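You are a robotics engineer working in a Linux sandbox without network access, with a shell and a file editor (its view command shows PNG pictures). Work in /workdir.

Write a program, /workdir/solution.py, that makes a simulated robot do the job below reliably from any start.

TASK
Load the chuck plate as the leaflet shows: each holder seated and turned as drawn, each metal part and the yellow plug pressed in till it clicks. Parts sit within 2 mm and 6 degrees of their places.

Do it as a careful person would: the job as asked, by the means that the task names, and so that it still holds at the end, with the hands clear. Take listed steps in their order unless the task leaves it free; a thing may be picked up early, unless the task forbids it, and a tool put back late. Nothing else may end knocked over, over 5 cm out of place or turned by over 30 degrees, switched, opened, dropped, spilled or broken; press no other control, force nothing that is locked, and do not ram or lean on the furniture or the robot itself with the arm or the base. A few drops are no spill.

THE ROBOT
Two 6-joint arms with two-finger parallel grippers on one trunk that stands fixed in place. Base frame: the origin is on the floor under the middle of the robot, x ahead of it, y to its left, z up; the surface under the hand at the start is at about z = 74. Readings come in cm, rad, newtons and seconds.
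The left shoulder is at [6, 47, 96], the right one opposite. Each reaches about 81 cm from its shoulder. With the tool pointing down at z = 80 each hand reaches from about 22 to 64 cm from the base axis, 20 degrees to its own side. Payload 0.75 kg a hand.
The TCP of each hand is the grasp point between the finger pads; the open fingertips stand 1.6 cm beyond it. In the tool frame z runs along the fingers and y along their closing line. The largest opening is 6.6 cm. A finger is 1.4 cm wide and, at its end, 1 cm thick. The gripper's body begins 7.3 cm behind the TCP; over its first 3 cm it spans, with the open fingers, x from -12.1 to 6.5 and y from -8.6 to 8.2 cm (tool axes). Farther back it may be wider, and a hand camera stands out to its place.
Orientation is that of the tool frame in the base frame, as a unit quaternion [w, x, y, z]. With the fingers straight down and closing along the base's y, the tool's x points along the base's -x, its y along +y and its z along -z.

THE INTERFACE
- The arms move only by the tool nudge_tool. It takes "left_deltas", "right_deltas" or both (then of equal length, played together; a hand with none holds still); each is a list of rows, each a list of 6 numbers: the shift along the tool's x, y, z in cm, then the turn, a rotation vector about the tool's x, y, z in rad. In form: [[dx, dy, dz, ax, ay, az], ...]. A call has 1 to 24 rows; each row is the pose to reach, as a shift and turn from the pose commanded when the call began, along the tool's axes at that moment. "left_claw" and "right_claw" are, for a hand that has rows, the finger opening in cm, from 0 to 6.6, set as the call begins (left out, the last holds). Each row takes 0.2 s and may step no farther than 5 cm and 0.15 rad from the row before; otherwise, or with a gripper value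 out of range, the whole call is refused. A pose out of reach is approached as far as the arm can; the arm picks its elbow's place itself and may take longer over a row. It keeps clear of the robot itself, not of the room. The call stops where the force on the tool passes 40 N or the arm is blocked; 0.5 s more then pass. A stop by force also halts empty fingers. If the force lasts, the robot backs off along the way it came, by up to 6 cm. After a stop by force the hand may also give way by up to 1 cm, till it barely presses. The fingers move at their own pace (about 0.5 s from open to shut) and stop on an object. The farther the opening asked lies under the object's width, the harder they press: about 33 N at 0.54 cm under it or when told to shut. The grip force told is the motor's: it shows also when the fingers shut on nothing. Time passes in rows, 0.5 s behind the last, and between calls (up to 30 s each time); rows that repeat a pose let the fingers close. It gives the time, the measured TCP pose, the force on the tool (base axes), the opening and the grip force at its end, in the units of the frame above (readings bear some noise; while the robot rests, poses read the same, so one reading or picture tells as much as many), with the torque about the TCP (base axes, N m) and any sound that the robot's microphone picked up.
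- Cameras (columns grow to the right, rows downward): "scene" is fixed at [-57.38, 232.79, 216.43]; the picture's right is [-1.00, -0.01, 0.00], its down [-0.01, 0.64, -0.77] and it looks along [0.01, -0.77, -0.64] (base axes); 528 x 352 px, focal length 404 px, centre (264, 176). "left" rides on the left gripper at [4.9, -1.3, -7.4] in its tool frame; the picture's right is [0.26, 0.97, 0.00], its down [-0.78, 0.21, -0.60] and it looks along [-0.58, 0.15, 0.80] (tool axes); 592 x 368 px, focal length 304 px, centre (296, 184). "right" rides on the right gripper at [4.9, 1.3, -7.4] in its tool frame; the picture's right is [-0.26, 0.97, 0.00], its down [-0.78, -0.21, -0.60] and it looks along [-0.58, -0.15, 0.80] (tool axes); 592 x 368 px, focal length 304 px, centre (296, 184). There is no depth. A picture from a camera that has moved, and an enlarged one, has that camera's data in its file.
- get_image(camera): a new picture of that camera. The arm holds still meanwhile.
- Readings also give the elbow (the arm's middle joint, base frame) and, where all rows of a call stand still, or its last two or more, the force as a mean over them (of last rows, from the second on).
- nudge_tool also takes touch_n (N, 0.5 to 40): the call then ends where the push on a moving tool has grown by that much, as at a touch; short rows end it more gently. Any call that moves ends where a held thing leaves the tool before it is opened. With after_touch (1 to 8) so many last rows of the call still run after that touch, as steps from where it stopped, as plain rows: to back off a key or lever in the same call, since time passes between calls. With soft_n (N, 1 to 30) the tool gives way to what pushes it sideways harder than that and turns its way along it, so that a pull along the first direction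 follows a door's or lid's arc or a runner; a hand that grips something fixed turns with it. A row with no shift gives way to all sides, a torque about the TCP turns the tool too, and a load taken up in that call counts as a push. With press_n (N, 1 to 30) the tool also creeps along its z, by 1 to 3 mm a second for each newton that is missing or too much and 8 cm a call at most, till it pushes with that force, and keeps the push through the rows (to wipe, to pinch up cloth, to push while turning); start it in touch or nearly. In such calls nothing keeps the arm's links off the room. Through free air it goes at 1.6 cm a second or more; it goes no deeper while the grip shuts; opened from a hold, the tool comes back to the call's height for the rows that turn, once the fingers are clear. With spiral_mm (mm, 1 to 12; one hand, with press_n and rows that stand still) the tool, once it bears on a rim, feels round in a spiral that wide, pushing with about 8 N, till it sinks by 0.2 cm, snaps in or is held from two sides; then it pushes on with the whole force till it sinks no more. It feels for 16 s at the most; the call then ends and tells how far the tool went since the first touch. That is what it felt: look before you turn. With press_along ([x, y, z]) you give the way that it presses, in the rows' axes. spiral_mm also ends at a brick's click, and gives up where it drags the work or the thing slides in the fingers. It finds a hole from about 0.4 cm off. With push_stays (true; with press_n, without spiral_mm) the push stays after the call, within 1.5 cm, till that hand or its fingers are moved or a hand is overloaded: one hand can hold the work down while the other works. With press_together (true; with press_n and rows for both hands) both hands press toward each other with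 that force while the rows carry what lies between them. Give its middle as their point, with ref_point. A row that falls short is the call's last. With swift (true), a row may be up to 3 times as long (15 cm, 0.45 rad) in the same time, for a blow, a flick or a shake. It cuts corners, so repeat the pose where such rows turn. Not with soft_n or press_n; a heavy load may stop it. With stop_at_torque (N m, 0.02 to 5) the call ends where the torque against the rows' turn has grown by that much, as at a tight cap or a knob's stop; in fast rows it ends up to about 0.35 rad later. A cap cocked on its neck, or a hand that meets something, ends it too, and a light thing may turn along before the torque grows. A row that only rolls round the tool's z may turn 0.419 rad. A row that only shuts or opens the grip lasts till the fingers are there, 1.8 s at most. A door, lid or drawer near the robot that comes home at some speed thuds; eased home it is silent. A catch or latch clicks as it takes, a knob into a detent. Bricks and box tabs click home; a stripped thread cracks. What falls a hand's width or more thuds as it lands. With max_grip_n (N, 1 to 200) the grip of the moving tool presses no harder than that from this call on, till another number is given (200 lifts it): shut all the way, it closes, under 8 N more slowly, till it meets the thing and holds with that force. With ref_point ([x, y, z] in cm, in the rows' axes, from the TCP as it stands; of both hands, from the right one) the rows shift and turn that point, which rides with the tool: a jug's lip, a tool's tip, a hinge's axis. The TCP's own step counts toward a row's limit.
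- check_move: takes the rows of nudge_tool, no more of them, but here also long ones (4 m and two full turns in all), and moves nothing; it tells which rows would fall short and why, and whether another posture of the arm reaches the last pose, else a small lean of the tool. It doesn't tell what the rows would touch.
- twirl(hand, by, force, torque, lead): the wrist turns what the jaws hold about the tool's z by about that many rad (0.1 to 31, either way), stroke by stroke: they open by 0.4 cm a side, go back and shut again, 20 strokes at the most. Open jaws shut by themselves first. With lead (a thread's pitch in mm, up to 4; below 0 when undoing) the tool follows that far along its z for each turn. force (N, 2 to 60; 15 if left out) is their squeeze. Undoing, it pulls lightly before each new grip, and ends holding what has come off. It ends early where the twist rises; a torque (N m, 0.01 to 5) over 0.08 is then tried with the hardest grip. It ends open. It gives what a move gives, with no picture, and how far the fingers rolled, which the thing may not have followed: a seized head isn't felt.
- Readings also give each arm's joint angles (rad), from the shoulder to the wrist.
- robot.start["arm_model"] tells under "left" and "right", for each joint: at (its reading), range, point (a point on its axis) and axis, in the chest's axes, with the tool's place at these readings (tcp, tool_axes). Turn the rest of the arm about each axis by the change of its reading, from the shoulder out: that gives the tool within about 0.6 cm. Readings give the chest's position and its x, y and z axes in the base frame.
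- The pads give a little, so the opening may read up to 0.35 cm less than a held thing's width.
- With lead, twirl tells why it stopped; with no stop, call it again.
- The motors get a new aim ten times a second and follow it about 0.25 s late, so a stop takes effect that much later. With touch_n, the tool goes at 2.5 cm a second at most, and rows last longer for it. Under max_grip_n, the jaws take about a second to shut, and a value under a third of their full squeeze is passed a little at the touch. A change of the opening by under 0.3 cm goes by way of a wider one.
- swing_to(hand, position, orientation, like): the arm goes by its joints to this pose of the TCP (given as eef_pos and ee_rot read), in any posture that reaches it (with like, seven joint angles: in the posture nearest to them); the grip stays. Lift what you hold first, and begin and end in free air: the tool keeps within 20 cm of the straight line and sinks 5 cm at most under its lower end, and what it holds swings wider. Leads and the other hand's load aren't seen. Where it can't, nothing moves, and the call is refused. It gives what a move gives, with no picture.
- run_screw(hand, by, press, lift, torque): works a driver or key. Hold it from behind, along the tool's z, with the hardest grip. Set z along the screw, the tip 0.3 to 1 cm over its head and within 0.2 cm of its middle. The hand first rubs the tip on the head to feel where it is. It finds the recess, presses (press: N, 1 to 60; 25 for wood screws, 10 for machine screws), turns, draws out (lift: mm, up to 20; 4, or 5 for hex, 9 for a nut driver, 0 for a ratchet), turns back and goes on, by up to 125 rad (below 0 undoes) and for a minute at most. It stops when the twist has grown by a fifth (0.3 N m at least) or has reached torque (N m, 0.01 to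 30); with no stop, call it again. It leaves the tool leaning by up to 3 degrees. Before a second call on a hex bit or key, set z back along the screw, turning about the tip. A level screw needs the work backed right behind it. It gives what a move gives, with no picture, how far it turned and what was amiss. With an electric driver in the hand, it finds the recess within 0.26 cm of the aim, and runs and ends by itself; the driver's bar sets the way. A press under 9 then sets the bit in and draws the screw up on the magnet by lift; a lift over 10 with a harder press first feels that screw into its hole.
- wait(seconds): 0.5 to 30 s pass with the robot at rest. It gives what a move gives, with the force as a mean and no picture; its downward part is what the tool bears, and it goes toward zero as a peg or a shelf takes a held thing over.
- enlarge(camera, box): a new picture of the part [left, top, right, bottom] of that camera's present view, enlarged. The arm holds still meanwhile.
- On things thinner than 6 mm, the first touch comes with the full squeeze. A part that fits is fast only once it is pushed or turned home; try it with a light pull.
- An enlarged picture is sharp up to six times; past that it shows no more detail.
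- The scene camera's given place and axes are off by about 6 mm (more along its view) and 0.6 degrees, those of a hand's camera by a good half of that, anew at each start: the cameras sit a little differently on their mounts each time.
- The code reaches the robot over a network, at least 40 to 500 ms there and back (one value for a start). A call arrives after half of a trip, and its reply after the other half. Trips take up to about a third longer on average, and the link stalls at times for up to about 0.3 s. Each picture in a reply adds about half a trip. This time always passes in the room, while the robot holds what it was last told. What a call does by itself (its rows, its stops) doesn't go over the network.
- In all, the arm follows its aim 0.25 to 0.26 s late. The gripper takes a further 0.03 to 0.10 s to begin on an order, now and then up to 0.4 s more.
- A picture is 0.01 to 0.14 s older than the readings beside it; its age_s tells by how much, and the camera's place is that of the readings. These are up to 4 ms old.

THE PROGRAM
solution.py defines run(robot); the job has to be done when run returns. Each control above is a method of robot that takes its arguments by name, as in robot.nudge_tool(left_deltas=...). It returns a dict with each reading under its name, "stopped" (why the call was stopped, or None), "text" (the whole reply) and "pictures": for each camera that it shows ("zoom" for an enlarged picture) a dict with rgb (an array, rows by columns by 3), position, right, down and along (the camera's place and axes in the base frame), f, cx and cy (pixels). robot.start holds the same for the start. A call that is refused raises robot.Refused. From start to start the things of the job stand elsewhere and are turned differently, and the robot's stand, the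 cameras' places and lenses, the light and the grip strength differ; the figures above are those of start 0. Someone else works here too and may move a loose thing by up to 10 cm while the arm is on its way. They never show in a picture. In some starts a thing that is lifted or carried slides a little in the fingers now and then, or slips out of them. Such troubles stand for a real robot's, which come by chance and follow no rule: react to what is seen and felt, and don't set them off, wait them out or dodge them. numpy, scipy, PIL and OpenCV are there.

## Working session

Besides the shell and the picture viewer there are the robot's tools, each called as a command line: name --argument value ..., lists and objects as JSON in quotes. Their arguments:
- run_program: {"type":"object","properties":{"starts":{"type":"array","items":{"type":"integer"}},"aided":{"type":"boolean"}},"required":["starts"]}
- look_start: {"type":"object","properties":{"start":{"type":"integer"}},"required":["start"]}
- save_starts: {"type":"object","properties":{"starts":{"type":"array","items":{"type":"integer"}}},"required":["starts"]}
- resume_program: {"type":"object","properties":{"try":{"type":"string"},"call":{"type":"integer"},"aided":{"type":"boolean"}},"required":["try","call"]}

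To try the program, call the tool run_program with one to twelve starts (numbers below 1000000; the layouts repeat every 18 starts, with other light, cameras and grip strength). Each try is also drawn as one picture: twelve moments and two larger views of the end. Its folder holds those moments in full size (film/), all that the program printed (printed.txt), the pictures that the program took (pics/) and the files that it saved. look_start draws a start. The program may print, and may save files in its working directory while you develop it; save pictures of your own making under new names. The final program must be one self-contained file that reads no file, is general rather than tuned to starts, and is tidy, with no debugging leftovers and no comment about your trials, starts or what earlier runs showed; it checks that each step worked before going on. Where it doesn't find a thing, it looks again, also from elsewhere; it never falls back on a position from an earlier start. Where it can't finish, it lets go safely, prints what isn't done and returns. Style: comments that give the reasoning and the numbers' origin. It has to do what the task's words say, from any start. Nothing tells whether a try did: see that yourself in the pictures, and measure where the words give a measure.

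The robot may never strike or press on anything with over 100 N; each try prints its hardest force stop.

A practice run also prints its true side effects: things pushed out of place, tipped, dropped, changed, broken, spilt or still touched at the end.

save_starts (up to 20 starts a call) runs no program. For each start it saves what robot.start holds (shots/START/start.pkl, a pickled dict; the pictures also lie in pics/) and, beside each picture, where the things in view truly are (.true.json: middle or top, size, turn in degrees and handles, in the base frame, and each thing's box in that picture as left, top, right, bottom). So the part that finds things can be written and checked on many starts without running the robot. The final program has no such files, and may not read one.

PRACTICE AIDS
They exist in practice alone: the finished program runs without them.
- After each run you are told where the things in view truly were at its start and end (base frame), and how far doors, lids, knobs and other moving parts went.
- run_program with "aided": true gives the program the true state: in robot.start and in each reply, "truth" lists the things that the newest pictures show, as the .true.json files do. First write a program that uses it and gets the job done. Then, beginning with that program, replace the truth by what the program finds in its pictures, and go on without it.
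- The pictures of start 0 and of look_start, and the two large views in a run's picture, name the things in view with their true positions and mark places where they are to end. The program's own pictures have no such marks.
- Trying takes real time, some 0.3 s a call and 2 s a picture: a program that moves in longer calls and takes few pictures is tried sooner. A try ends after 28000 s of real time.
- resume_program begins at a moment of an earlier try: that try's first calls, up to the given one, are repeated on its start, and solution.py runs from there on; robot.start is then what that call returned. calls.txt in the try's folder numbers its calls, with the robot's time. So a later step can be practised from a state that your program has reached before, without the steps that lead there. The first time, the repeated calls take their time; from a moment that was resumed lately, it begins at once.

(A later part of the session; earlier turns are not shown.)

```bash
cd /workdir; cat src/f_cell.py
```

```text
# ----------------------------------------------------------------------------------------------
# The cell: what stands where, moves that keep clear of it, and pictures tied to the board.
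# ----------------------------------------------------------------------------------------------

# In the base frame: the trunk; and what is kept out of until it has been looked at, namely the
# layer in which the tallest thing could stand and the back of the table, where leaflets stand.
TRUNK = Solids([box((-20, 17), 62, (0, 97))])
UNSEEN_LAYER = Solids([box(200, 200, (70, BOARD_HEIGHT + 11))])
UNSEEN_BACK = Solids([box((64, 200), 200, (70, BOARD_HEIGHT + 27))])
PARKED = np.array([0, -0.35, 1.85, 0, 1.6, 0])     # the hand high and close to its own shoulder


class Stuck(Exception):
    """A step could not be done as planned."""


class Stopped(Stuck):
    """A move ended before its last row."""


class Dropped(Stuck):
    """The hand has lost its load."""


class Lost(Stuck):
    """A thing is not where it was last seen."""


def shoulder_spared(path):
    """The path with the pads in the same places, but a shoulder that never rises."""
    def pads(q):
        return drawn_back(links(q)[6], -PAD)[:, :3, 3] / 100

    places, path = pads(path), path.copy()
    path[:, 1] = np.maximum.accumulate(path[:, 1])
    for _ in range(4):
        slopes = jacobians(path)[2] * (np.arange(6) != 1)[:, None]
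        damped = inverse(slopes.swapaxes(1, 2) @ slopes + 0.05 ** 2 * np.eye(3))
        path += (slopes @ damped @ (places - pads(path))[..., None])[..., 0]
    return path


def eased(count):
    return (1 - np.cos(np.arange(1, count + 1) * np.pi / count)) / 2


class Cell:
    def __init__(self, robot):
        self.robot = robot
        self.arms = [Arm(robot, side) for side in ('left', 'right')]
        self.board = Body(board_shape(), pose())
        self.leaflet = None
        self.things = []
        self.surveyed = False
        self.heard = 0                              # clicks so far

    def other(self, arm):
        return self.arms[arm is self.arms[0]]

    def carrier(self, thing):
        return next((arm for arm in self.arms if arm.load is thing), None)

    def standing(self, but=()):
        """The bodies on the table."""
        held = [arm.load for arm in self.arms]
        return [body for body in [self.board, self.leaflet] + self.things
                if body is not None and body not in but and body not in held]

    def obstacles(self, arm, but=(), with_other_arm=True):
        found = [(TABLE, pose()), (TRUNK, arm.base)] + screens_of(self.standing(but))
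        found += [(UNSEEN_LAYER, arm.base)] * (not self.surveyed)
        found += [(UNSEEN_BACK, arm.base)] * (self.leaflet is None)
        other = self.other(arm)
        if with_other_arm:
            found += other.parts()
            if other.load:
                found.append((other.load.shape.solids, other.tool @ other.in_hand))
        return found

    def room(self, arm, postures):
        """How clear the arm and its load are of everything, in each of the postures."""
        points = list(arm.skin(postures, arm.opening))
        if arm.load:
            points.append(carry(arm.tool_at(postures) @ arm.in_hand, arm.load.kind.skin))
        return gaps(np.concatenate(points, -2), self.obstacles(arm))

    # -- moving --------------------------------------------------------------------------------

    def follow(self, arm, path, pace, rest=0, **options):
        """Runs along a dense path of postures, by `pace` cm a row at most; each call eases in and out.

        Near full stretch the force reading makes much of the joints' friction, so that shoulder
        and elbow have to go slowly there, or the robot would stop.
        """
        tools = arm.tool_at(path)
        steps, turns = step_between(tools[:-1], tools[1:]), np.abs(np.diff(path, axis=0))
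        rows = np.max([norm(steps[:, :3]), 30 * norm(steps[:, 3:]), 20 * turns.max(1),
                       42 * turns[:, 1:3].max(1) / path[1:, 2]], 0) / pace
        rows = np.r_[0, np.cumsum(rows + 1e-6)]
        calls = int(rows[-1] / (13 - rest)) + 1
        for call in range(calls):
            # Easing makes the middle rows pi/2 times as long as the mean.
            at = (call + eased(int(np.pi / 2 * rows[-1] / calls) + 2)) * rows[-1] / calls
            postures = np.column_stack([np.interp(at, rows, angles) for angles in path.T])
            reply = arm.nudge(postures, rest * (call == calls - 1), **options)
            self.heard += reply['text'].count('click')
            if arm.load and arm.opening < arm.gripped - 0.6 and 'claw' not in options:
                raise Dropped(f'the {arm.load.kind.name} slipped out of the fingers')
            if reply['stopped']:
                raise Stopped(f'the {arm.side} arm was stopped: {reply["stopped"]}')
            if options.get('push') is None and (arm.tool_at(arm.aim) - arm.tool)[2, 3] > 3:
                arm.strength = min(arm.strength, burden(arm.posture, arm.weight)) - 0.04
                raise Stopped(f'the {arm.side} shoulder could not lift its load')

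    def ways(self, arm, goal):
        """Lists of waypoints in joint space, the plainest first."""
        def within(q, like):
            low, high = arm.errors[arm.OFFSET] + [JOINTS_LOW, JOINTS_HIGH]
            return np.clip(q, np.minimum(low, like), np.maximum(high, like))

        # Leaning back at the shoulder lifts the hand at any reach; the wrist keeps its aim.
        start, lean, lifts = arm.posture, np.array([0, -1, 0, 0, 1, 0]), (0, 0.12, 0.25, 0.4, 0.6)
        for up, down in sorted(itertools.product(lifts, repeat=2), key=sum):
            yield [start, within(start + up * lean, start), within(goal + down * lean, goal), goal]
        # A load that is too much for the shoulder is raised by elbow and wrist, and then swung in
        # under or beside the forearm, till the shoulder can take it.
        for bend, roll, rise, down in itertools.product(
                (1.6, 2.2), (0, 0.7, -0.7, 1.3, -1.3), (0.15, 0.4), (0.15, 0.4)):
            high = within(start - [0, 0, rise, 0, 0, 0], start)
            rolled = within(np.r_[high[:3], roll, high[4], high[5] + (high[3] - roll) * np.cos(high[4])], start)
            folded = within(np.r_[rolled[:4], bend, rolled[5]], start)
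            top = within(goal + down * lean, goal)
            yield [start, high, rolled, folded, np.r_[folded[0], top[1:3], folded[3:]], top, goal]

    def route(self, arm, goal):
        """The plainest way that is clear and asks no more of the shoulder than it can give."""
        best = -np.inf, None
        for way in self.ways(arm, goal):
            legs = [np.linspace(a, b, 2 + int(np.abs(b - a) @ [30, 30, 25, 8, 10, 6]))
                    for a, b in zip(way, way[1:]) if np.any(a != b)] or [np.array([goal, goal])]
            path = np.vstack(legs)
            rising = np.diff(path[:, 1]) < -1e-3
            overtaxed = 30 * (burden(path[:-1][rising], arm.weight) - arm.strength).max(initial=0)
            if -overtaxed < best[0]:
                continue
            room, places = self.room(arm, path), arm.tool_at(path)[:, :3, 3]
            # In flight the arm may be 2 cm off its way; near the ends it is slow and true.
            needed = np.minimum(2.5, np.minimum(*(room[k] - 0.3 * abs(room[k]) + 0.2 * norm(places - places[k])
                                                  for k in (0, -1))) - 0.1)
            best = max(best, (min((room - needed).min(), 0) - overtaxed, legs), key=lambda pair: pair[0])
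            if best[0] > -0.01:
                break
        NOTE('route', arm.side, best[0], len(best[1]), 'burden', burden(path[[0, -1]], arm.weight))
        if best[0] < -1.5:
            raise Stuck(f'no clear way for the {arm.side} arm')
        return best[1]

    def travel(self, arm, goal, **options):
        for pace in (3.0 if arm.load else 4.0, 1.5, 0.8):
            try:
                for leg in self.route(arm, goal):
                    if np.abs(leg[-1] - leg[0]).max() > 0.02 or options:
                        self.follow(arm, leg, pace, **options)
                return
            except Stopped as stop:
                NOTE('STOPPED', stop)
                trouble = stop
        raise trouble

    def glide(self, arm, *targets, pace=0.8, **options):
        """Moves the tool along straight lines.  In touch, they go on from where the last one aimed."""
        start = arm.posture if options.get('push') is None else arm.aim
        corners = [arm.tool_at(start), *targets]
        tools = np.vstack([stepped(a, np.outer(np.linspace(0, 1, 12), step_between(a, b)))
                           for a, b in zip(corners, corners[1:])])
        path = arm.posture_for(tools)
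        if np.isnan(path).any() or np.abs(np.diff(path, axis=0)).max() > 0.5:
            raise Stuck(f'out of the {arm.side} arm\'s reach')
        if options.get('push') is None and burden(start, arm.weight) > arm.strength:
            path = shoulder_spared(path)
        self.follow(arm, path, pace, **options)

    # -- looking -------------------------------------------------------------------------------

    def shoot(self, arm):
        picture = self.robot.get_image(camera=arm.side)['pictures'][arm.side]
        return Shot(arm, picture, self.other(arm))

    def enlarge(self, arm, shot, points):
        """Adds an enlargement that holds the points, unless it would gain little."""
        whole = shot.pictures[0]
        pixels = np.clip(whole.project(carry(inverse(shot.pose), points)), 0, whole.size)
        share = max((np.ptp(pixels, axis=0) + 16) / whole.size)
        if share < 0.75:
            size = whole.size * max(share, 1 / 5)
            corner = np.clip((pixels.min(0) + pixels.max(0) - size) / 2, 0, whole.size - size)
            reply = self.robot.enlarge(camera=arm.side, box=np.r_[corner, corner + size].round().tolist())
            shot.pictures.append(Picture(reply['pictures']['zoom']))

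    def board_merit(self, shot, count=160):
        """A function that rates poses of the board in the shot, from edges that show at present."""
        shape = self.board.shape
        some = shot.edges(self.board, screens_of(self.standing([self.board])))
        if len(some) < 30:
            return None
        some = RANDOM.choice(some, count, p=shape.lengths[some] / shape.lengths[some].sum())
        return lambda poses, tolerance: shot.evidence(
            shot.edge_map(tolerance), carry(poses, shape.points[some]),
            shape.tangents[some] @ np.swapaxes(poses[:, :3, :3], 1, 2), np.zeros((1, 3))).mean((1, 2))

    def register(self, arm, shot, least=25):
        """Finds where the camera truly was, from the board's edges, and teaches that to the arm."""
        expected, prior = shot.pose, shot.covariance
        screens = screens_of(self.standing([self.board]))
        for widening in (0, 2, 12):
            shot.pose = expected
            merit = self.board_merit(shot) if widening else True
            if merit is None:
                break
            if widening:
                shot.pose = home_in(lambda cameras, tolerance: merit(expected @ inverse(cameras), tolerance),
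                                    expected, widening * prior)
            elif np.trace(prior[3:, 3:]) > (0.8 * DEG) ** 2:
                continue                            # too unsure for the fit's reach of 5 pixels
            fit([shot], [self.board], {shot: prior * (1 + widening)}, screens)
            NOTE('reg', arm.side, widening, self.board.found / self.board.seen, self.board.seen, step_between(expected, shot.pose))
            if self.board.found > max(0.6 * self.board.seen, least):
                # The shapes' own small errors set a floor under what one picture can tell.
                arm.learn(shot.pose, shot.measured + doubt(0.03, 0.06))
                shot.covariance = shot.covariance + doubt(0.01, 0.02)
                if not self.other(arm).taught:
                    self.other(arm).guess = arm.base
                return True
        shot.pose, shot.covariance = expected, prior
        return False

    def refit(self, body, shots, spread):
        """Draws a body onto its edges near where it was last seen; tells whether they are there."""
        before, others = body.pose, self.standing([body])
        for widening in (0, 4, 25):
            if widening:
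                merit = Search(shots, others).merit(body.shape, before)
                body.pose = home_in(merit, before, widening * spread)
            fit(shots, [body], {body: spread}, screens_of(others))
            NOTE('refit', body.kind.name, widening, body.found / body.seen, body.seen, step_between(before, body.pose))
            if body.found > max(0.6 * body.seen, 6):
                return True
        body.pose = before
        return False

    def look(self, arm, focus=None):
        """A shot whose camera is tied to the board; it also shows anew how the load sits."""
        shot = self.shoot(arm)
        if focus is not None:
            self.enlarge(arm, shot, focus)
        if arm.load:
            load, axes = arm.load, arm.tool[:3, :3]
            load.pose = shot.pose @ arm.held
            # Between flat pads a thing can slide and swivel, but hardly move in any other way.
            shot.saw_load = self.refit(load, [shot], doubt([0.2, 0.1, 0.2], [0.7, 2.5, 0.7], axes))
            arm.held = inverse(shot.pose) @ load.pose
            shot.fingers.append((load.shape.solids, arm.held))
            shot.maps = {}
        shot.registered = self.register(arm, shot)
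        if arm.load:
            arm.load.pose = shot.pose @ arm.held
        return shot

    def viewpoint(self, arm, points, distances, earlier=(), but=(), steepness=(30, 85), keep_off=()):
        """A clear posture from which the camera sees most of the points, and from a new side.

        `earlier` lists the places of earlier cameras, each with which of the points it saw.
        """
        count, lens = 6000, Picture(self.robot.start['pictures'][arm.side])
        aims = points[RANDOM.integers(len(points), size=count)] / 2 + points.mean(0) / 2
        sights = about(EZ, RANDOM.uniform(-np.pi, np.pi, count)) @ about(
            EY, np.pi / 2 + RANDOM.uniform(*steepness, count) * DEG)
        # The aim lies in the upper half of the picture, which the fingers leave free.
        axes = (sights @ about(EZ, RANDOM.uniform(-np.pi, np.pi, count))
                @ about(EX, -RANDOM.uniform(5, 22, count) * DEG))
        cameras = pose(aims - sights[:, :, 2] * RANDOM.uniform(*distances, (count, 1)), axes)
        postures = arm.posture_for(cameras @ inverse(arm.eye))
        usable = (arm.leeway(postures) > 0.1) & (postures[:, 2] > 0.65)
        cameras, postures = cameras[usable], postures[usable]

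        seen = carry(inverse(cameras), points)
        fingers = [(FINGER_SOLIDS, inverse(arm.eye) @ T) for T in finger_frames(arm.opening)]
        worth = (lens.holds(lens.project(seen), 15) & (seen[..., 2] > 5)
                 & (first_met(np.zeros(3), seen.reshape(-1, 3), fingers, 0.3) >= 1).reshape(seen.shape[:2]))
        worth = worth * np.minimum(1, np.mean(distances) / norm(seen)) ** 2
        for eye, saw in earlier:
            likeness = (unit(cameras[:, None, :3, 3] - points) * unit(eye - points)).sum(-1)
            worth = worth * np.where(saw, 0.6 * np.minimum(np.arccos(likeness.clip(-1, 1)), 1), 1)
        thrift = 1 / (1 + 0.08 * norm(postures - arm.posture))
        screens = screens_of(self.standing(but)) + self.other(arm).parts()
        best = 0, None
        for k in np.argsort(-worth.sum(1) * thrift)[:400]:
            if worth[k].sum() * thrift[k] <= 1.03 * best[0]:
                break
            merit = thrift[k] * worth[k] @ (first_met(cameras[k, :3, 3], points, screens) >= 1)
            if merit > best[0] and self.room(arm, postures[k]) > 2.5 and gaps(
                    np.vstack(arm.skin(postures[k], arm.opening)), keep_off) > 2.5:
                best = merit, postures[k]
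        return best

    # -- the first looks -----------------------------------------------------------------------

    def find_board(self):
        """Looks down on the table from several places until the board has been found."""
        shape = self.board.shape
        for arm, y in zip(self.arms * 3, (10, -10, 25, -25, 0, -40)):
            self.travel(self.other(arm), PARKED)
            tool = pose([27, y, 110 - BOARD_HEIGHT], about(EY, np.pi + 5 * DEG))
            self.travel(arm, arm.posture_for(tool))
            shot, base = self.shoot(arm), arm.guess
            # The board is tried at every cm and every 3 degrees; the tolerance of 5 pixels takes
            # up these steps and the camera's tilt.
            some = shape.showing(np.array([-3.0, 0, 45]))
            some = RANDOM.choice(some, 200, p=shape.lengths[some] / shape.lengths[some].sum())
            shifts = np.array(list(itertools.product(np.arange(25, 56.0), np.arange(-35, 36.0), [0])))
            guesses = []
            for axes in about(EZ, np.arange(0, 360, 3) * DEG):
                merits = shot.evidence(shot.edge_map(5), shape.points[some] @ axes.T,
                                       shape.tangents[some] @ axes.T, shifts).mean(0)
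                guesses.append((merits.max(), pose(shifts[merits.argmax()], axes)))
            for _, guess in sorted(guesses, key=lambda pair: -pair[0])[:4]:
                arm.guess = inverse(guess) @ base
                shot.pose, shot.covariance = arm.camera()
                shot.others = []
                if self.register(arm, shot, least=150):
                    return shot
            arm.guess = base
        raise Stuck('the board with the chuck plate was not found')

    def survey(self, points, shots, count):
        """Adds shots, from whichever arm sees more that is new, until the points are well covered."""
        earlier = []
        for shot in shots:
            earlier.append(self.coverage(shot, points))
        for number in range(count):
            arm = self.arms[2 * number // count]
            self.travel(self.other(arm), PARKED)
            merit, posture = self.viewpoint(arm, points, (28, 42), earlier, steepness=(45, 88))
            self.travel(arm, posture)
            shots.append(self.look(arm))
            earlier.append(self.coverage(shots[-1], points))

    def coverage(self, shot, points):
        seen, whole = carry(inverse(shot.pose), points), shot.pictures[0]
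        return shot.pose[:3, 3], (whole.holds(whole.project(seen), 15) & (norm(seen) < 55)
                                  & shot.sees(points, screens_of(self.standing())))
```

```bash
cd /workdir; cat src/g_plan.py src/h_job.py; cat dev/log.py dev/y1.py dev/y2.py dev/p1.py dev/prod.py
```

```text
# ----------------------------------------------------------------------------------------------
# Planning.  One grasp has to suit both the place where a thing is taken and that where it is put.
# If none does, because the thing lies on its side or on the other arm's half of the table, it is
# set down on the way and gripped anew.
# ----------------------------------------------------------------------------------------------

BACK_OFF, LIFT = 6.0, 6.0   # the open hand comes and goes along its fingers, a load straight up
LEG = 4.0                   # the cost of one leg; a lean of 40 degrees costs 1
BARRED = 12.0               # the cost of a grasp that has no room at all

Leg = collections.namedtuple('Leg', 'arm grasp width site last')


def opening_for(width):
    return np.minimum(OPEN, width + 2.2)


def stopovers(kind, standing):
    """Poses on the board in which a thing could be set down, and what speaks against each."""
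    obstacles, (left, right), (near, far) = screens_of(standing), BOARD_Y, BOARD_X
    spots = grid(np.arange(near + 3, far - 2, 3), np.arange(left + 3, right - 2, 3), [0])
    spots = spots[gaps(spots[:, None] + np.outer([3.1, 4.5, 7], EZ), obstacles) > 2.9]
    # A holder would topple off its spigot, so it lies down, or goes into the rack or a chuck.
    spins = yaws(360, 30 if kind is PLUG else 20)
    turns = np.vstack([spins @ about(axis, np.pi / 2) for axis in (EX, EY) if kind is not PLUG]
                      + [spins] * (kind is not HOLDER))
    rises = -(kind.shape.corners @ turns[:, 2].T).min(0)
    sites = pose(spots[:, None] + np.outer(rises, EZ), turns).reshape(-1, 4, 4)
    points = carry(sites, kind.skin[::3])
    on_board = ((points[..., :2] > [near, left]) & (points[..., :2] < [far, right])).all((1, 2))
    points[..., 2] = np.maximum(points[..., 2], 1.55)           # the board itself is no obstacle
    sites = sites[on_board & (gaps(points, obstacles, 1.5) >= 1.5)]
    if kind is not HOLDER:
        return sites, np.full(len(sites), 0.5)
    holes = np.vstack([pose(np.array(RACK_HOLES)[:, None] + 0.56 * EZ, spins).reshape(-1, 4, 4)] + [
        pose(top + HOLDER_SEAT * EZ, yaws(360, 90)) for top in CHUCKS.values()])
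    holes = holes[gaps(carry(holes, kind.skin), obstacles[1:]) > 1.0]
    return np.vstack([sites, holes]), np.r_[np.full(len(sites), 0.5), np.zeros(len(holes))]


class Plan:
    """The cheapest way to bring a thing to one of the goals: its `cost`, and its `legs`.

    A table holds the cost of each grasp of each arm at each site: the start, the goals, the
    stopovers.  It begins with reach and lean alone; the slow test for clearance is added to the
    most promising entries until the best way passes through none but tested ones.
    """

    def __init__(self, cell, thing, goals, banned=(), direct=False):
        self.arms, self.thing, self.kind, self.banned = cell.arms, thing, thing.kind, banned
        self.obstacles = [cell.obstacles(arm, [thing], with_other_arm=False) for arm in cell.arms]
        self.sites, self.ends = np.array([thing.pose, *goals]), 1 + len(goals)
        self.risks, self.known = np.zeros(self.ends), {}
        self.grasps, self.widths = self.kind.grasps, self.kind.widths
        self.drawbacks = 0.3 * (self.widths > 5.5)              # the open hand is barely wider
        self.carrier = cell.carrier(thing)
        if self.carrier:
            self.add(inverse(self.carrier.in_hand)[None], [self.carrier.gripped], [0])
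        self.solve()
        if self.cost > 2.5 * LEG and not direct:
            if not self.carrier and self.easiest_start() > 0.75 * LEG:
                for number, face in itertools.product((0, 1), self.kind.faces):
                    self.add(*self.makeshifts(number, *face))
            sites, risks = stopovers(self.kind, cell.standing([thing]))
            self.sites, self.risks = np.vstack([self.sites, sites]), np.r_[self.risks, risks]
            self.solve()

    def add(self, grasps, widths, drawbacks):
        self.grasps = np.vstack([self.grasps, grasps])
        self.widths, self.drawbacks = np.r_[self.widths, widths], np.r_[self.drawbacks, drawbacks]

    def strain(self, arm, tools):
        """The cost of a tool's poses for their lean, and for the arm's limits of reach and strength."""
        postures = arm.posture_for(tools)
        spare, costs = arm.leeway(postures), np.full(len(tools), np.inf)
        postures, weight = postures[spare > 0], self.kind.weight
        excess = burden(postures, weight) - arm.strength
        # What is too heavy for the shoulder can still be moved if the wrist can fold it in.
        postures[:, 2:5] = np.maximum(postures[:, 2:3] - 0.3, JOINTS_LOW[2]) * [1, 0, 0] + [0, 0.7, JOINTS_HIGH[4]]
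        costs_of_load = (np.clip(1 + excess / 0.04, 0, 1) + 10 * excess.clip(0)
                         + 60 * (burden(postures, weight) - arm.strength + 0.01).clip(0))
        lean = np.arccos(np.clip(-tools[spare > 0, 2, 2], -1, 1))
        costs[spare > 0] = (lean / (40 * DEG)) ** 2 + 2 * np.exp(-spare[spare > 0] / 0.12) + costs_of_load
        return costs

    def crowding(self, number, tools, widths, at_goal=False, quick=False):
        """The cost of an arm's grasps for what is near the hand as it comes, grips and lifts."""
        arm, obstacles = self.arms[number], self.obstacles[number]
        stations = [tools, drawn_back(tools, 0.5 * BACK_OFF)] + ([] if quick else [
            drawn_back(tools, 0.25 * BACK_OFF), drawn_back(tools, BACK_OFF), raised(tools, LIFT / 2)])
        postures = arm.posture_for(np.stack(stations, 1))
        usable = (arm.leeway(postures).min(1) > -0.05) & (np.ptp(postures, axis=1).max(1) < 0.9)
        for other, T in self.banned:
            usable &= (other is not arm) | (norm(step_between(tools, T) * [1, 1, 1, 3, 3, 3]) > 1.5)
        costs = np.full(len(tools), np.inf)
        loose = [obstacle for obstacle in obstacles if obstacle[0] in LOOSE_SOLIDS]
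        for width in np.unique(widths[usable]):
            some = usable & (widths == width)
            fingers, rest = arm.skin(postures[some], opening_for(width))
            # The fingers may come within millimetres of what is fixed, or what they fit a part to.
            costs[some] = sum(BARRED * np.exp(-gaps(points, near).min(1) / scale) for points, near, scale in (
                (rest, obstacles, 0.55), (fingers, [] if at_goal else loose, 0.28), (fingers, obstacles, 0.11)))
        return costs

    def easiest_start(self):
        least = np.inf
        for column in np.argsort(self.costs[0])[:40]:
            self.test(np.array([0]), np.array([column]))
            least = min(least, self.costs[0, column])
        return least

    def makeshifts(self, number, axis, width, low, high):
        """Grasps for a thing that is hard to get at: anywhere on a pair of faces, and up to 15
        degrees askew.  They are sampled ever more narrowly round the best samples so far.
        """
        arm, thing = self.arms[number], self.thing
        # The pads' place on the faces, the skew, the lean about the closing line, and the side.
        samples, scales = RANDOM.uniform(-1, 1, (6000, 7)), np.array([3, 3, 3, 3, 3, 1, 0])
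        for spread in (0.12, 0.08, 0.04, 0.02, 0):
            places = low + (high - low) * (samples[:, :3] + 1) / 2
            skews = np.insert(15 * DEG * samples[:, 3:5] / norm(samples[:, 3:5]).clip(1)[:, None], 1, 0, 1)
            axes = (turn(np.cross(EY, axis) * np.pi / 2) @ about(EZ, np.pi * (samples[:, 6] > 0))
                    @ about(EY, 1.1 * np.pi * samples[:, 5]) @ turn(skews))
            grasps = drawn_back(pose(places, axes), PAD)
            # Weight that hangs beside the pads' line may swivel the thing.
            arms_length = norm(np.cross(places - thing.kind.centre, axis))
            drawbacks = 1.5 + (norm(skews) / (12 * DEG)) ** 2 + (thing.kind.weight * arms_length / 10) ** 2
            tools = thing.pose @ grasps
            costs = self.strain(arm, tools) + drawbacks + 1000 * (tools[:, 2, 2] > 0)
            some = np.argsort(costs)[:250]
            some = some[costs[some] < 1000]
            if not len(some):
                break
            hand = np.vstack([PALM_SKIN] + [carry(T, FINGER_SKIN) for T in finger_frames(opening_for(width))])
            drawbacks[some] += BARRED * np.exp(-gaps(carry(grasps[some], hand), [(thing.shape.solids, pose())]) / 0.12)
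            costs = (self.strain(arm, tools[some]) + drawbacks[some]
                     + self.crowding(number, tools[some], np.full(len(some), width), quick=True))
            some = some[np.argsort(costs)[:20]]
            samples = np.vstack([samples[some], samples[RANDOM.choice(some, 300)]
                                 + RANDOM.normal(0, spread, (300, 7)) * scales]).clip(-1, 1)
        return grasps[some[:8]], np.full(len(some[:8]), width), drawbacks[some[:8]]

    def test(self, sites, columns):
        """Adds their crowding to entries of the table.  Like poses of the tool are tested once."""
        fresh = ~self.tested[sites, columns] & np.isfinite(self.costs[sites, columns])
        self.tested[sites, columns] = True
        numbers, grasps = np.divmod(columns, len(self.grasps))
        for number, at_goal in itertools.product((0, 1), (False, True)):
            some = fresh & (numbers == number) & (((sites > 0) & (sites < self.ends)) == at_goal)
            tools, widths = self.sites[sites[some]] @ self.grasps[grasps[some]], self.widths[grasps[some]]
            keys = [(number, width, *T.round(2).flat) for T, width in zip(tools, widths)]
            new = list({key: k for k, key in enumerate(keys) if key not in self.known}.values())
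            if new:
                costs = self.crowding(number, tools[new], widths[new], at_goal)
                self.known.update(zip([keys[k] for k in new], np.where(costs < BARRED, costs, np.inf)))
            self.costs[sites[some], columns[some]] += [self.known[key] for key in keys]

    def tabulate(self):
        """A row for each site; the columns are the grasps of one arm, then those of the other."""
        tools, count = self.sites[:, None] @ self.grasps, len(self.grasps)
        # Ruling out at once what would put the palm through the table saves most of the work.
        floor = (self.kind.shape.corners @ self.sites[:, 2, :3].T).min(0) + self.sites[:, 2, 3]
        lowest = (tools[..., 2, :] @ np.c_[np.vstack(PALM), np.ones(8 * len(PALM))].T).min(-1)
        usable = (tools[..., 2, 2] < 0) & (lowest > np.minimum(floor, 0)[:, None] - 0.2)
        if not self.carrier:                    # a makeshift is no grasp to fit a thing with
            usable[1:self.ends, len(self.kind.grasps):] = False
        costs = np.full((2, *usable.shape), np.inf, np.float32)
        for arm, table in zip(self.arms, costs):
            table[usable] = self.strain(arm, tools[usable])
        costs += self.risks[:, None] + self.drawbacks
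        self.costs, self.tested = np.hstack(costs), np.zeros((len(self.sites), 2 * count), bool)
        if self.carrier:
            self.costs[0], self.tested[0] = np.inf, True
            self.costs[0, (1 + self.arms.index(self.carrier)) * count - 1] = 0

    def solve(self):
        self.tabulate()
        self.cost, self.legs, rows = np.inf, [], np.arange(len(self.sites))
        for batch in range(40, 2000, 20):
            # The least costs from the start to each site and grasp, and from each to a goal.
            to_site = np.where(rows == 0, 0, np.inf).astype(np.float32)
            from_site = np.where((rows > 0) & (rows < self.ends), 0, np.inf).astype(np.float32)
            for _ in range(4):
                to_grasp = (to_site[:, None] + self.costs).min(0) + LEG
                from_grasp = (from_site[:, None] + self.costs).min(0) + LEG
                to_site = np.minimum(to_site, (to_grasp + self.costs).min(1))
                from_site = np.minimum(from_site, (from_grasp + self.costs).min(1))
            if np.isinf(from_site[0]):
                return
            site, legs, entries = 0, [], []
            while from_site[site] > 0:
                column = (from_grasp + self.costs[site]).argmin()
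                entries.append((site, column))
                site = (from_site + self.costs[:, column]).argmin()
                entries.append((site, column))
                number, k = divmod(column, len(self.grasps))
                legs.append(Leg(self.arms[number], self.grasps[k], self.widths[k], self.sites[site],
                                site < self.ends))
            if all(self.tested[entry] for entry in entries):
                self.cost, self.legs = from_site[0], legs
                return
            through = self.costs + np.minimum(to_site[:, None] + from_grasp, from_site[:, None] + to_grasp)
            through[self.tested] = np.inf
            through[:self.ends] -= LEG              # a flaw at an end rules out most ways at once
            through[tuple(zip(*entries))] -= 100
            self.test(*np.divmod(np.argsort(through, None)[:batch], through.shape[1]))


LOOSE_SOLIDS = [kind.shape.solids for kind in KINDS]

# What the leaflet shows: which part goes into the holder in which chuck, how far that holder is
# turned, and the chuck for the plug.
LOADING = {1: (SLIT_BLOCK, 0), 2: (COMB, np.pi / 2), 4: (PUNCH, 0)}
PLUG_CHUCK = 3
SLOT_FLOOR, HOLDER_SEAT, PLUG_SEAT = 2.6, 0.6, 0.32     # heights in the holder, and over a chuck


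def holder_goal(chuck):
    return pose(CHUCKS[chuck] + HOLDER_SEAT * EZ, about(EZ, LOADING[chuck][1]))


def part_goal(kind, holder_pose):
    return holder_pose @ pose((SLOT_FLOOR + kind.foot) * EZ)


def alike(kind, goal):
    """All poses in which a thing fills its goal."""
    return goal @ pose(axes=yaws(360, 30 if kind is PLUG else 180))


# ----------------------------------------------------------------------------------------------
# The job.
# ----------------------------------------------------------------------------------------------

class Job:
    def __init__(self, robot):
        self.cell = Cell(robot)
        self.holders = {}

    def take_stock(self):
        cell = self.cell
        shots = [cell.find_board()]
        cell.survey(grid(np.arange(-10, 36, 4.0), np.arange(-48, 42, 4.0), [2.0]), shots, 12)
        search = Search(shots, [cell.board])
        cell.leaflet = search.leaflet(leaflet_shape())
        search.know(cell.leaflet)
        cell.things = search.things([kind for kind in KINDS for _ in range(kind.count)],
                                    grid(np.arange(-12, 37.), np.arange(-50, 42.), [0]))
        cell.surveyed = True

    def sight(self, arm, thing):
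        cell = self.cell
        shot = cell.look(arm)
        found = cell.refit(thing, [shot], doubt(0.15, 1))
        SAW('sight', shot, cell.standing())
        if not found:
            raise Lost(f'the {thing.kind.name} is not where it was')

    def take(self, arm, thing, grasp, width):
        cell = self.cell
        cell.travel(cell.other(arm), PARKED)
        cell.travel(arm, arm.posture_for(drawn_back(thing.pose @ grasp, BACK_OFF)), claw=opening_for(width))
        for back in (2.5, 0):
            self.sight(arm, thing)
            NOTE('tool err', step_between(pose(), inverse(thing.pose @ grasp) @ arm.tool))
            cell.glide(arm, drawn_back(thing.pose @ grasp, back))
        NOTE('tool err', step_between(pose(), inverse(thing.pose @ grasp) @ arm.tool))
        arm.nudge(arm.aim[None], 3, claw=0, push=np.zeros(3))
        if abs(arm.opening - width) > 0.5:
            raise Stuck(f'the grip on the {thing.kind.name} failed')
        arm.load, arm.gripped = thing, arm.opening
        arm.held = inverse(arm.tool @ arm.eye) @ thing.pose
        cell.glide(arm, raised(arm.tool, LIFT))
        shot = cell.look(arm)
        SAW('lift', shot, [thing] + cell.standing())
        NOTE('in hand', arm.opening, step_between(inverse(grasp), arm.in_hand))

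    def carry_to(self, arm, at, **options):
        self.cell.glide(arm, at @ inverse(arm.in_hand), **options)

    def hover(self, arm, site, height):
        cell = self.cell
        cell.travel(arm, arm.posture_for(raised(site, height + 2) @ inverse(arm.in_hand)))
        cell.look(arm)
        self.carry_to(arm, raised(site, height))
        shot = cell.look(arm)
        SAW('hover', shot, [arm.load] + cell.standing())
        NOTE('hover err', step_between(raised(site, height), arm.load.pose))

    def release(self, arm):
        cell, thing = self.cell, arm.load
        thing.pose = arm.tool @ arm.in_hand
        arm.load = None
        arm.nudge(np.array([arm.posture] * 2), push=np.zeros(3))
        arm.nudge(arm.aim[None], 3, claw=opening_for(arm.gripped), push=np.zeros(3))
        cell.glide(arm, drawn_back(arm.tool, BACK_OFF))
        self.sight(arm, thing)

    def seat(self, arm, site):
        self.hover(arm, site, 5.2)
        self.carry_to(arm, site, pace=0.5, push=-2 * EZ)
        self.carry_to(arm, site, push=-8 * EZ, rest=2)
        NOTE('seated', step_between(site, arm.tool @ arm.in_hand))
        thing = arm.load
        self.release(arm)
        NOTE('RESTS', step_between(site, thing.pose))


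import pickle, time, os
LOG=[]; MOVES=[]; FLOG=open('trace.txt','w',buffering=1); CLOCK=[0]
np.set_printoptions(precision=2,suppress=True,linewidth=200)
def fmt(a):
    if isinstance(a,np.ndarray) and a.shape==(6,): return '[%.2f %.2f %.2f|%.1f %.1f %.1f]'%(*a[:3],*(a[3:]/DEG))
    if isinstance(a,(float,np.floating)): return '%.2f'%a
    return str(a)
def NOTE(*a): print('#%d'%len(LOG),*map(fmt,a),file=FLOG)
def MOVED(arm,wanted,ways,force,push,reply):
    MOVES.append(dict(n=len(LOG),side=arm.side,q=arm.q,wanted=wanted,ways=ways,force=force[-1],push=push,cmd=arm.command,load=arm.load and arm.load.kind.name,stop=reply['stopped'],F=reply[arm.side+'_contact_force'],doubt=arm.command_doubt))
    NOTE('   mv',arm.side[0],len(wanted),'t%.0f'%reply['clock'],'q',arm.q[[1,2,4]],'off',step_between(arm.tool_at(arm.aim),arm.tool),'F',(about(EZ,-arm.q[0])@reply[arm.side+'_contact_force']).round(0),'b%.2f'%burden(arm.q,arm.weight),'w',arm.opening,'' if push is None else push)
class Tap:
    """wraps the robot, logging everything"""
    def __init__(s,robot,start=None): s.r=robot; s.start=start or robot.start; s.Refused=robot.Refused
    def __getattr__(s,name):
        f=getattr(s.r,name)
        def g(**k):
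            r=f(**k); LOG.append(name); s.last=r
            if name=='nudge_tool':
                other=[l for l in r['text'].split('\n') if not l.startswith(('left_','right_','chest','clock','left joints','right joints','stops so far'))]
                if other: NOTE('  TEXT',' '.join(other)[:400])
            return r
        return g
def dump(extra=None): pickle.dump((MOVES,extra),open('moves.pkl','wb'))
def SAW(tag,shot,bodies):
    for n,p in enumerate(shot.pictures):
        im=np.ascontiguousarray((255*(p.rgb[:,:,::-1]/255.)**0.8).astype(np.uint8)); keep=shot.fingers; shot.fingers=keep[:2]
        for b,c in zip(bodies,itertools.cycle([(0,0,255),(0,255,0),(255,0,255),(255,255,0),(0,255,255),(255,128,0)])):
            some=shot.edges(b,screens_of([o for o in bodies if o is not b]))
            for u,v in p.project(carry(inverse(shot.pose)@b.pose,b.shape.points[some])):
                if 0<=u<im.shape[1]-1 and 0<=v<im.shape[0]-1: im[int(v+.5),int(u+.5)]=c
        shot.fingers=keep; cv2.imwrite('v%03d_%s%d.jpg'%(len(LOG),tag,n),cv2.rotate(im,cv2.ROTATE_180),[cv2.IMWRITE_JPEG_QUALITY,92])
def checkpoint(job,name):
    NOTE('CHECKPOINT',name); cell=job.cell; ix=lambda b:None if b is None else cell.things.index(b)
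    pickle.dump(dict(start=cell.robot.start,calls=len(LOG),arms=[({k:v for k,v in a.__dict__.items() if k not in('robot','load')},ix(a.load)) for a in cell.arms],leaflet=cell.leaflet and cell.leaflet.pose,things=[(b.kind.name,b.pose) for b in cell.things],holders={k:ix(b) for k,b in job.holders.items()}),open(f'cp_{name}.pkl','wb'))
def restore(robot,path):
    D=pickle.load(open(path,'rb')); job=Job(Tap(robot,D['start'])); cell=job.cell; KN={k.name:k for k in KINDS}; LOG.extend([None]*D['calls'])
    cell.things=[Body(KN[n].shape,p,KN[n]) for n,p in D['things']]; cell.leaflet=Body(leaflet_shape(),D['leaflet']); cell.surveyed=True
    for a,(d,l) in zip(cell.arms,D['arms']): a.__dict__.update(d); a.load=None if l is None else cell.things[l]
    job.holders={k:cell.things[i] for k,i in D['holders'].items()}
    return job
def run(robot):
    job=Job(Tap(robot)); cell=job.cell
    try:
        job.take_stock(); NOTE('found',[(b.kind.name,b.pose[:3,3].round(1)) for b in cell.things]); checkpoint(job,'survey'); H=[b for b in cell.things if b.kind is HOLDER]; C=[1,2,4]
        while H:
            PL={(h,c):Plan(cell,h,alike(HOLDER,holder_goal(c)),direct=True) for h in H for c in C}
            perm=min((list(zip(H,p)) for p in itertools.permutations(C)),key=lambda ps:sum(min(PL[x].cost,14) for x in ps))
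            h,c=min(perm,key=lambda x:PL[x].cost); H.remove(h); C.remove(c); [(arm,g,site)]=PL[h,c].legs
            NOTE('PICK',c,arm.side); job.take(arm,h,HOLDER.grasps[g],HOLDER.widths[g]); job.seat(arm,site); job.holders[c]=h
        checkpoint(job,'holders')
    finally: dump()
def placed(site,kind,shift,tilt=(0,0,0)): return site@pose(np.array(shift)-kind.foot*EZ,turn(np.array(tilt)*DEG))@pose(kind.foot*EZ)
def where(arm,site):
    k=arm.load.kind; return step_between(pose(),pose(k.foot*EZ)@inverse(site)@arm.tool@arm.in_hand@pose(-k.foot*EZ))
def run(robot):
    job=restore(robot,'/workdir/runs/020_start1/cp_holders.pkl'); cell=job.cell
    try:
        th=[b for b in cell.things if b.kind is PUNCH][0]; H=job.holders[4]; H.pose=holder_goal(4); goal=part_goal(PUNCH,H.pose)
        [(arm,G,w,site,_)]=Plan(cell,th,alike(PUNCH,goal),direct=True).legs; NOTE('grasp',arm.side,w,(site@G)[:3,:3])
        job.take(arm,th,G,w); job.hover(arm,site,3.2); checkpoint(job,'part')
        P=lambda *a:placed(site,PUNCH,*a)
        for x in (.3,-.3,.2,-.2,.12,-.12,0):
            job.carry_to(arm,P((x,0,2.9))); cell.look(arm); job.carry_to(arm,P((x,0,2.38)),push=-2*EZ,pace=.3); a=where(arm,site)
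            job.carry_to(arm,P((x,0,2.2)),push=-6*EZ,pace=.05); s=cell.look(arm); NOTE('TRY',x,a,where(arm,site)); SAW('try',s,[th]+cell.standing())
            if x: job.carry_to(arm,raised(arm.tool@arm.in_hand,3.0-where(arm,site)[2]))
        for f in (3,6,9,12,15,18,21,24,27,30):
            z=where(arm,site)[2]; job.carry_to(arm,P((0,0,max(z-.3,0))),push=-f*EZ,pace=.1); a=where(arm,site); s=cell.look(arm); NOTE('PRESS',f,a,where(arm,site))
            if cell.heard: break
        SAW('in',s,[th]+cell.standing()); job.release(arm); NOTE('RESTS',step_between(site,th.pose))
    finally: dump()
exec(open('dev/prod.py').read()); exec(open('dev/data.py').read())
KN={k.name:k for k in KINDS}
def mkcell(k):
    L,X=pickle.load(open(f'/workdir/runs/{RUNS.get(k,"010")}_start{k}/log.pkl','rb'))
    class R: start=X['start']
    cell=Cell(R); F,Lp,P=pickle.load(open(f'tmp/found{k}.pkl','rb'))
    for a,(g,e,s) in zip(cell.arms,X['arms']): a.guess,a.errors,a.spread=g,e,s
    cell.leaflet=Body(leaflet_shape(),Lp); cell.things=[Body(KN[n].shape,p,KN[n]) for n,p in F]; cell.surveyed=True
    return cell
def descr(th,p):
    at=th.pose; out=[]
    for a,G,w,to,last in p.legs:
        l=[np.arccos(-(T@G)[2,2])/DEG for T in (at,to)]; q=[a.posture_for(T@G) for T in (at,to)]; b=[burden(x,th.kind.weight) for x in q]; at=to
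        mk='' if (np.abs(th.kind.grasps-G).max((1,2))<1e-6).any() else ' MK%s e%.2f w%.2f'%(drawn_back(G,-PAD)[:3,3].round(1),q[0][2],q[0][4])
        out.append('%s%.1f%s %.0f>%.0f b%.2f>%.2f%s'%(a.side[0],w,mk,*l,*b,'' if last else '@%.0f,%.0f,%.0f%s'%(*to[:3,3],'' if to[2,2]>.9 else 'L')))
    return '%s %.1f [%s]'%(th.kind.name[-4:],p.cost,'; '.join(out))
if __name__=='__main__':
  for k in map(int,sys.argv[1:]):
    cell=mkcell(k); t=time.time(); H=[b for b in cell.things if b.kind is HOLDER]; C=[1,2,4]; out=[]
    while H:
        PL={(h,c):Plan(cell,h,alike(HOLDER,holder_goal(c)),direct=True) for h in H for c in C}
        perm=min((list(zip(H,p)) for p in itertools.permutations(C)),key=lambda ps:sum(min(PL[x].cost,14) for x in ps))
        h,c=min(perm,key=lambda x:PL[x].cost); out.append(descr(h,Plan(cell,h,alike(HOLDER,holder_goal(c))))); h.pose=holder_goal(c); H.remove(h); C.remove(c)
    for c in (2,4,1):
        kind=LOADING[c][0]; th=[b for b in cell.things if b.kind is kind][0]; g=part_goal(kind,holder_goal(c))
        out.append(descr(th,Plan(cell,th,alike(kind,g)))); th.pose=g
    th=[b for b in cell.things if b.kind is PLUG][0]
    out.append(descr(th,Plan(cell,th,alike(PLUG,pose(CHUCKS[3]+.32*EZ)))))
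    print(k,'t%.0f'%(time.time()-t),' '.join(out),flush=True)
import glob,os,sys,pickle,time
os.environ.setdefault('OMP_NUM_THREADS','1')
sys.path.insert(0,'/workdir')
exec(compile(''.join(open(f).read() for f in sorted(glob.glob('/workdir/src/*.py'))),'/workdir/tmp/all.py','exec'))
open('/workdir/tmp/all.py','w').write(''.join(open(f).read() for f in sorted(glob.glob('/workdir/src/*.py'))))
from tools import sheet,loadpics
np.set_printoptions(precision=3,suppress=True,linewidth=200)
```

```bash
cd /workdir; python dev/p1.py 1 13 3 2>&1 | tail -5; ls runs | tail -12; cat tools.py
```

```text
1 t4 lder 4.3 [l5.0 10>10 b0.88>0.74] lder 6.2 [l5.0 19>20 b0.95>0.60] lder 7.4 [l5.0 30>30 b0.97>0.93] comb 8.2 [r4.9 30>30 b0.90>1.08] unch 9.8 [r2.5 10>10 b1.04>0.84] lock 10.5 [r2.5 50>50 b0.86>1.02] plug 6.7 [r2.2 0>0 b0.41>0.75]
13 t3 lder 4.3 [l5.0 1>0 b0.81>0.85] lder 7.8 [r5.6 30>30 b0.97>0.51] lder 9.1 [l5.6 8>40 b0.91>0.86] comb 4.3 [r4.9 9>10 b0.62>0.90] unch 4.5 [r4.9 10>10 b0.44>0.70] lock 4.4 [r2.5 10>10 b0.84>0.91] plug 6.5 [r2.2 0>0 b0.63>0.58]
3 t3 lder 4.4 [l5.0 11>10 b0.89>0.74] lder 4.7 [l5.0 10>10 b0.91>0.88] lder 6.7 [r5.0 10>10 b0.98>0.63] comb 5.9 [r2.5 10>10 b0.50>1.00] unch 5.7 [r4.9 20>20 b0.96>0.67] lock 5.8 [r2.5 30>30 b0.80>0.92] plug 6.5 [r2.2 2>0 b0.58>0.64]
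012_start1
013_start1
014_start1
015_start1
016_start1
017_start1
018_start1
019_start1
020_start1
021_start1
022_start1
023_start1
import cv2, numpy as np, json, sys
def sheet(paths,out,cols=2,scale=1.0,labels=None):
    ims=[cv2.imread(p) if isinstance(p,str) else p for p in paths]
    ims=[cv2.resize(i,None,fx=scale,fy=scale,interpolation=cv2.INTER_CUBIC if scale>1 else cv2.INTER_AREA) for i in ims]
    h=max(i.shape[0] for i in ims); w=max(i.shape[1] for i in ims)
    rows=(len(ims)+cols-1)//cols
    S=np.zeros((rows*h,cols*w,3),np.uint8)
    for k,i in enumerate(ims):
        r,c=divmod(k,cols); S[r*h:r*h+i.shape[0],c*w:c*w+i.shape[1]]=i
        lab=labels[k] if labels else (paths[k].split('/')[-1] if isinstance(paths[k],str) else str(k))
        cv2.putText(S,lab,(c*w+4,r*h+14),cv2.FONT_HERSHEY_SIMPLEX,0.45,(0,255,255),1)
    cv2.imwrite(out,S)
import pickle
def loadpics(run):
    L=pickle.load(open(f'runs/{run}/log.pkl','rb')); out=[]
    for e in L:
        if e[0]=='pic':
            r=e[2]; p=dict(list(r['pictures'].values())[0]); p['tag']=e[1]; p['state']=r.get('state'); p['side']=r.get('side'); p['truth']=r.get('truth'); out.append(p)
    return out
def bgr(p,flip=True):
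    i=np.ascontiguousarray(p['rgb'][:,:,::-1])
    return cv2.rotate(i,cv2.ROTATE_180) if flip else i
def show(ps,out,cols=3,scale=1.0,flip=True):
    sheet([bgr(p,flip) for p in ps],out,cols,scale,[p['tag'] for p in ps])
def camT(p):
    T=np.eye(4); R=np.array([p['right'],p['down'],p['along']]).T; u,_,v=np.linalg.svd(R); T[:3,:3]=u@v; T[:3,3]=p['position']; return T
def rectify(p,T,O,U,V,ur,vr,res=40,grid=1):
    us=np.arange(ur[0],ur[1],1/res); vs=np.arange(vr[0],vr[1],1/res)
    uu,vv=np.meshgrid(us,vs); X=np.array(O)+uu[...,None]*np.array(U)+vv[...,None]*np.array(V)
    C=(X-T[:3,3])@T[:3,:3]
    mx=(p['f']*C[...,0]/C[...,2]+p['cx']-0.5).astype(np.float32); my=(p['f']*C[...,1]/C[...,2]+p['cy']-0.5).astype(np.float32)
    im=cv2.remap(bgr(p,False),mx,my,cv2.INTER_CUBIC)
    im=(255*(im/255.)**0.75).astype(np.uint8)
    if grid:
        for a in np.arange(np.ceil(ur[0]/grid)*grid,ur[1],grid):
            x=int(round((a-ur[0])*res)); cv2.putText(im,'%g'%a,(x-6,12),0,0.35,(0,255,255),1)
            for b in np.arange(np.ceil(vr[0]/grid)*grid,vr[1],grid):
                y=int(round((b-vr[0])*res)); cv2.drawMarker(im,(x,y),(0,0,255),cv2.MARKER_CROSS,5,1); cv2.putText(im,'%g'%b,(1,y+3),0,0.35,(0,255,255),1)
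    return im
def ticks(p,scale=2,step=50):
    im=cv2.resize(bgr(p,False),None,fx=scale,fy=scale,interpolation=cv2.INTER_CUBIC)
    im=(255*(im/255.)**0.75).astype(np.uint8)
    for x in range(0,592,step):
        cv2.putText(im,str(x),(x*scale,12),0,0.4,(0,255,255),1)
        for y in range(0,368,step):
            cv2.drawMarker(im,(x*scale,y*scale),(0,0,255),cv2.MARKER_CROSS,7,1); cv2.putText(im,str(y),(0,y*scale+4),0,0.4,(0,255,255),1)
    return im
def plot(series,w=900,h=220,title='',xlim=None,ylim=None):
    """series: list of (x,y,style) style '-' or '.'"""
    im=np.full((h,w,3),255,np.uint8); X=np.concatenate([s[0] for s in series]); Y=np.concatenate([s[1] for s in series])
    x0,x1=xlim or (np.nanmin(X),np.nanmax(X)); y0,y1=ylim or (np.nanmin(Y),np.nanmax(Y)); x1+=1e-9; y1+=1e-9
    f=lambda x,y:(int(40+(x-x0)/(x1-x0)*(w-50)),int(h-18-(y-y0)/(y1-y0)*(h-28)))
    def tk(a,b):
        s=10**np.floor(np.log10((b-a)/3)); s*=1 if (b-a)/s<8 else 2 if (b-a)/s<16 else 5; return np.arange(np.ceil(a/s)*s,b,s)
    for y in tk(y0,y1): cv2.line(im,f(x0,y),f(x1,y),(215,)*3 if abs(y)>1e-9 else (120,)*3); cv2.putText(im,'%.3g'%round(y,6),(0,f(x0,y)[1]+4),0,0.35,(0,0,0))
    for x in tk(x0,x1): cv2.line(im,f(x,y0),f(x,y1),(215,)*3); cv2.putText(im,'%.3g'%round(x,6),(f(x,y0)[0]-8,h-4),0,0.35,(0,0,0))
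    for (x,y,st),c in zip(series,[(200,0,0),(0,0,220),(0,150,0),(150,0,150),(0,150,200),(0,0,0)]*3):
        P=[f(a,b) for a,b in zip(x,y) if np.isfinite(a+b)]
        for p in P: cv2.circle(im,p,2,c,-1)
        if st=='-':
            for a,b in zip(P,P[1:]): cv2.line(im,a,b,c)
    cv2.putText(im,title,(50,14),0,0.45,(0,0,0)); return im
```

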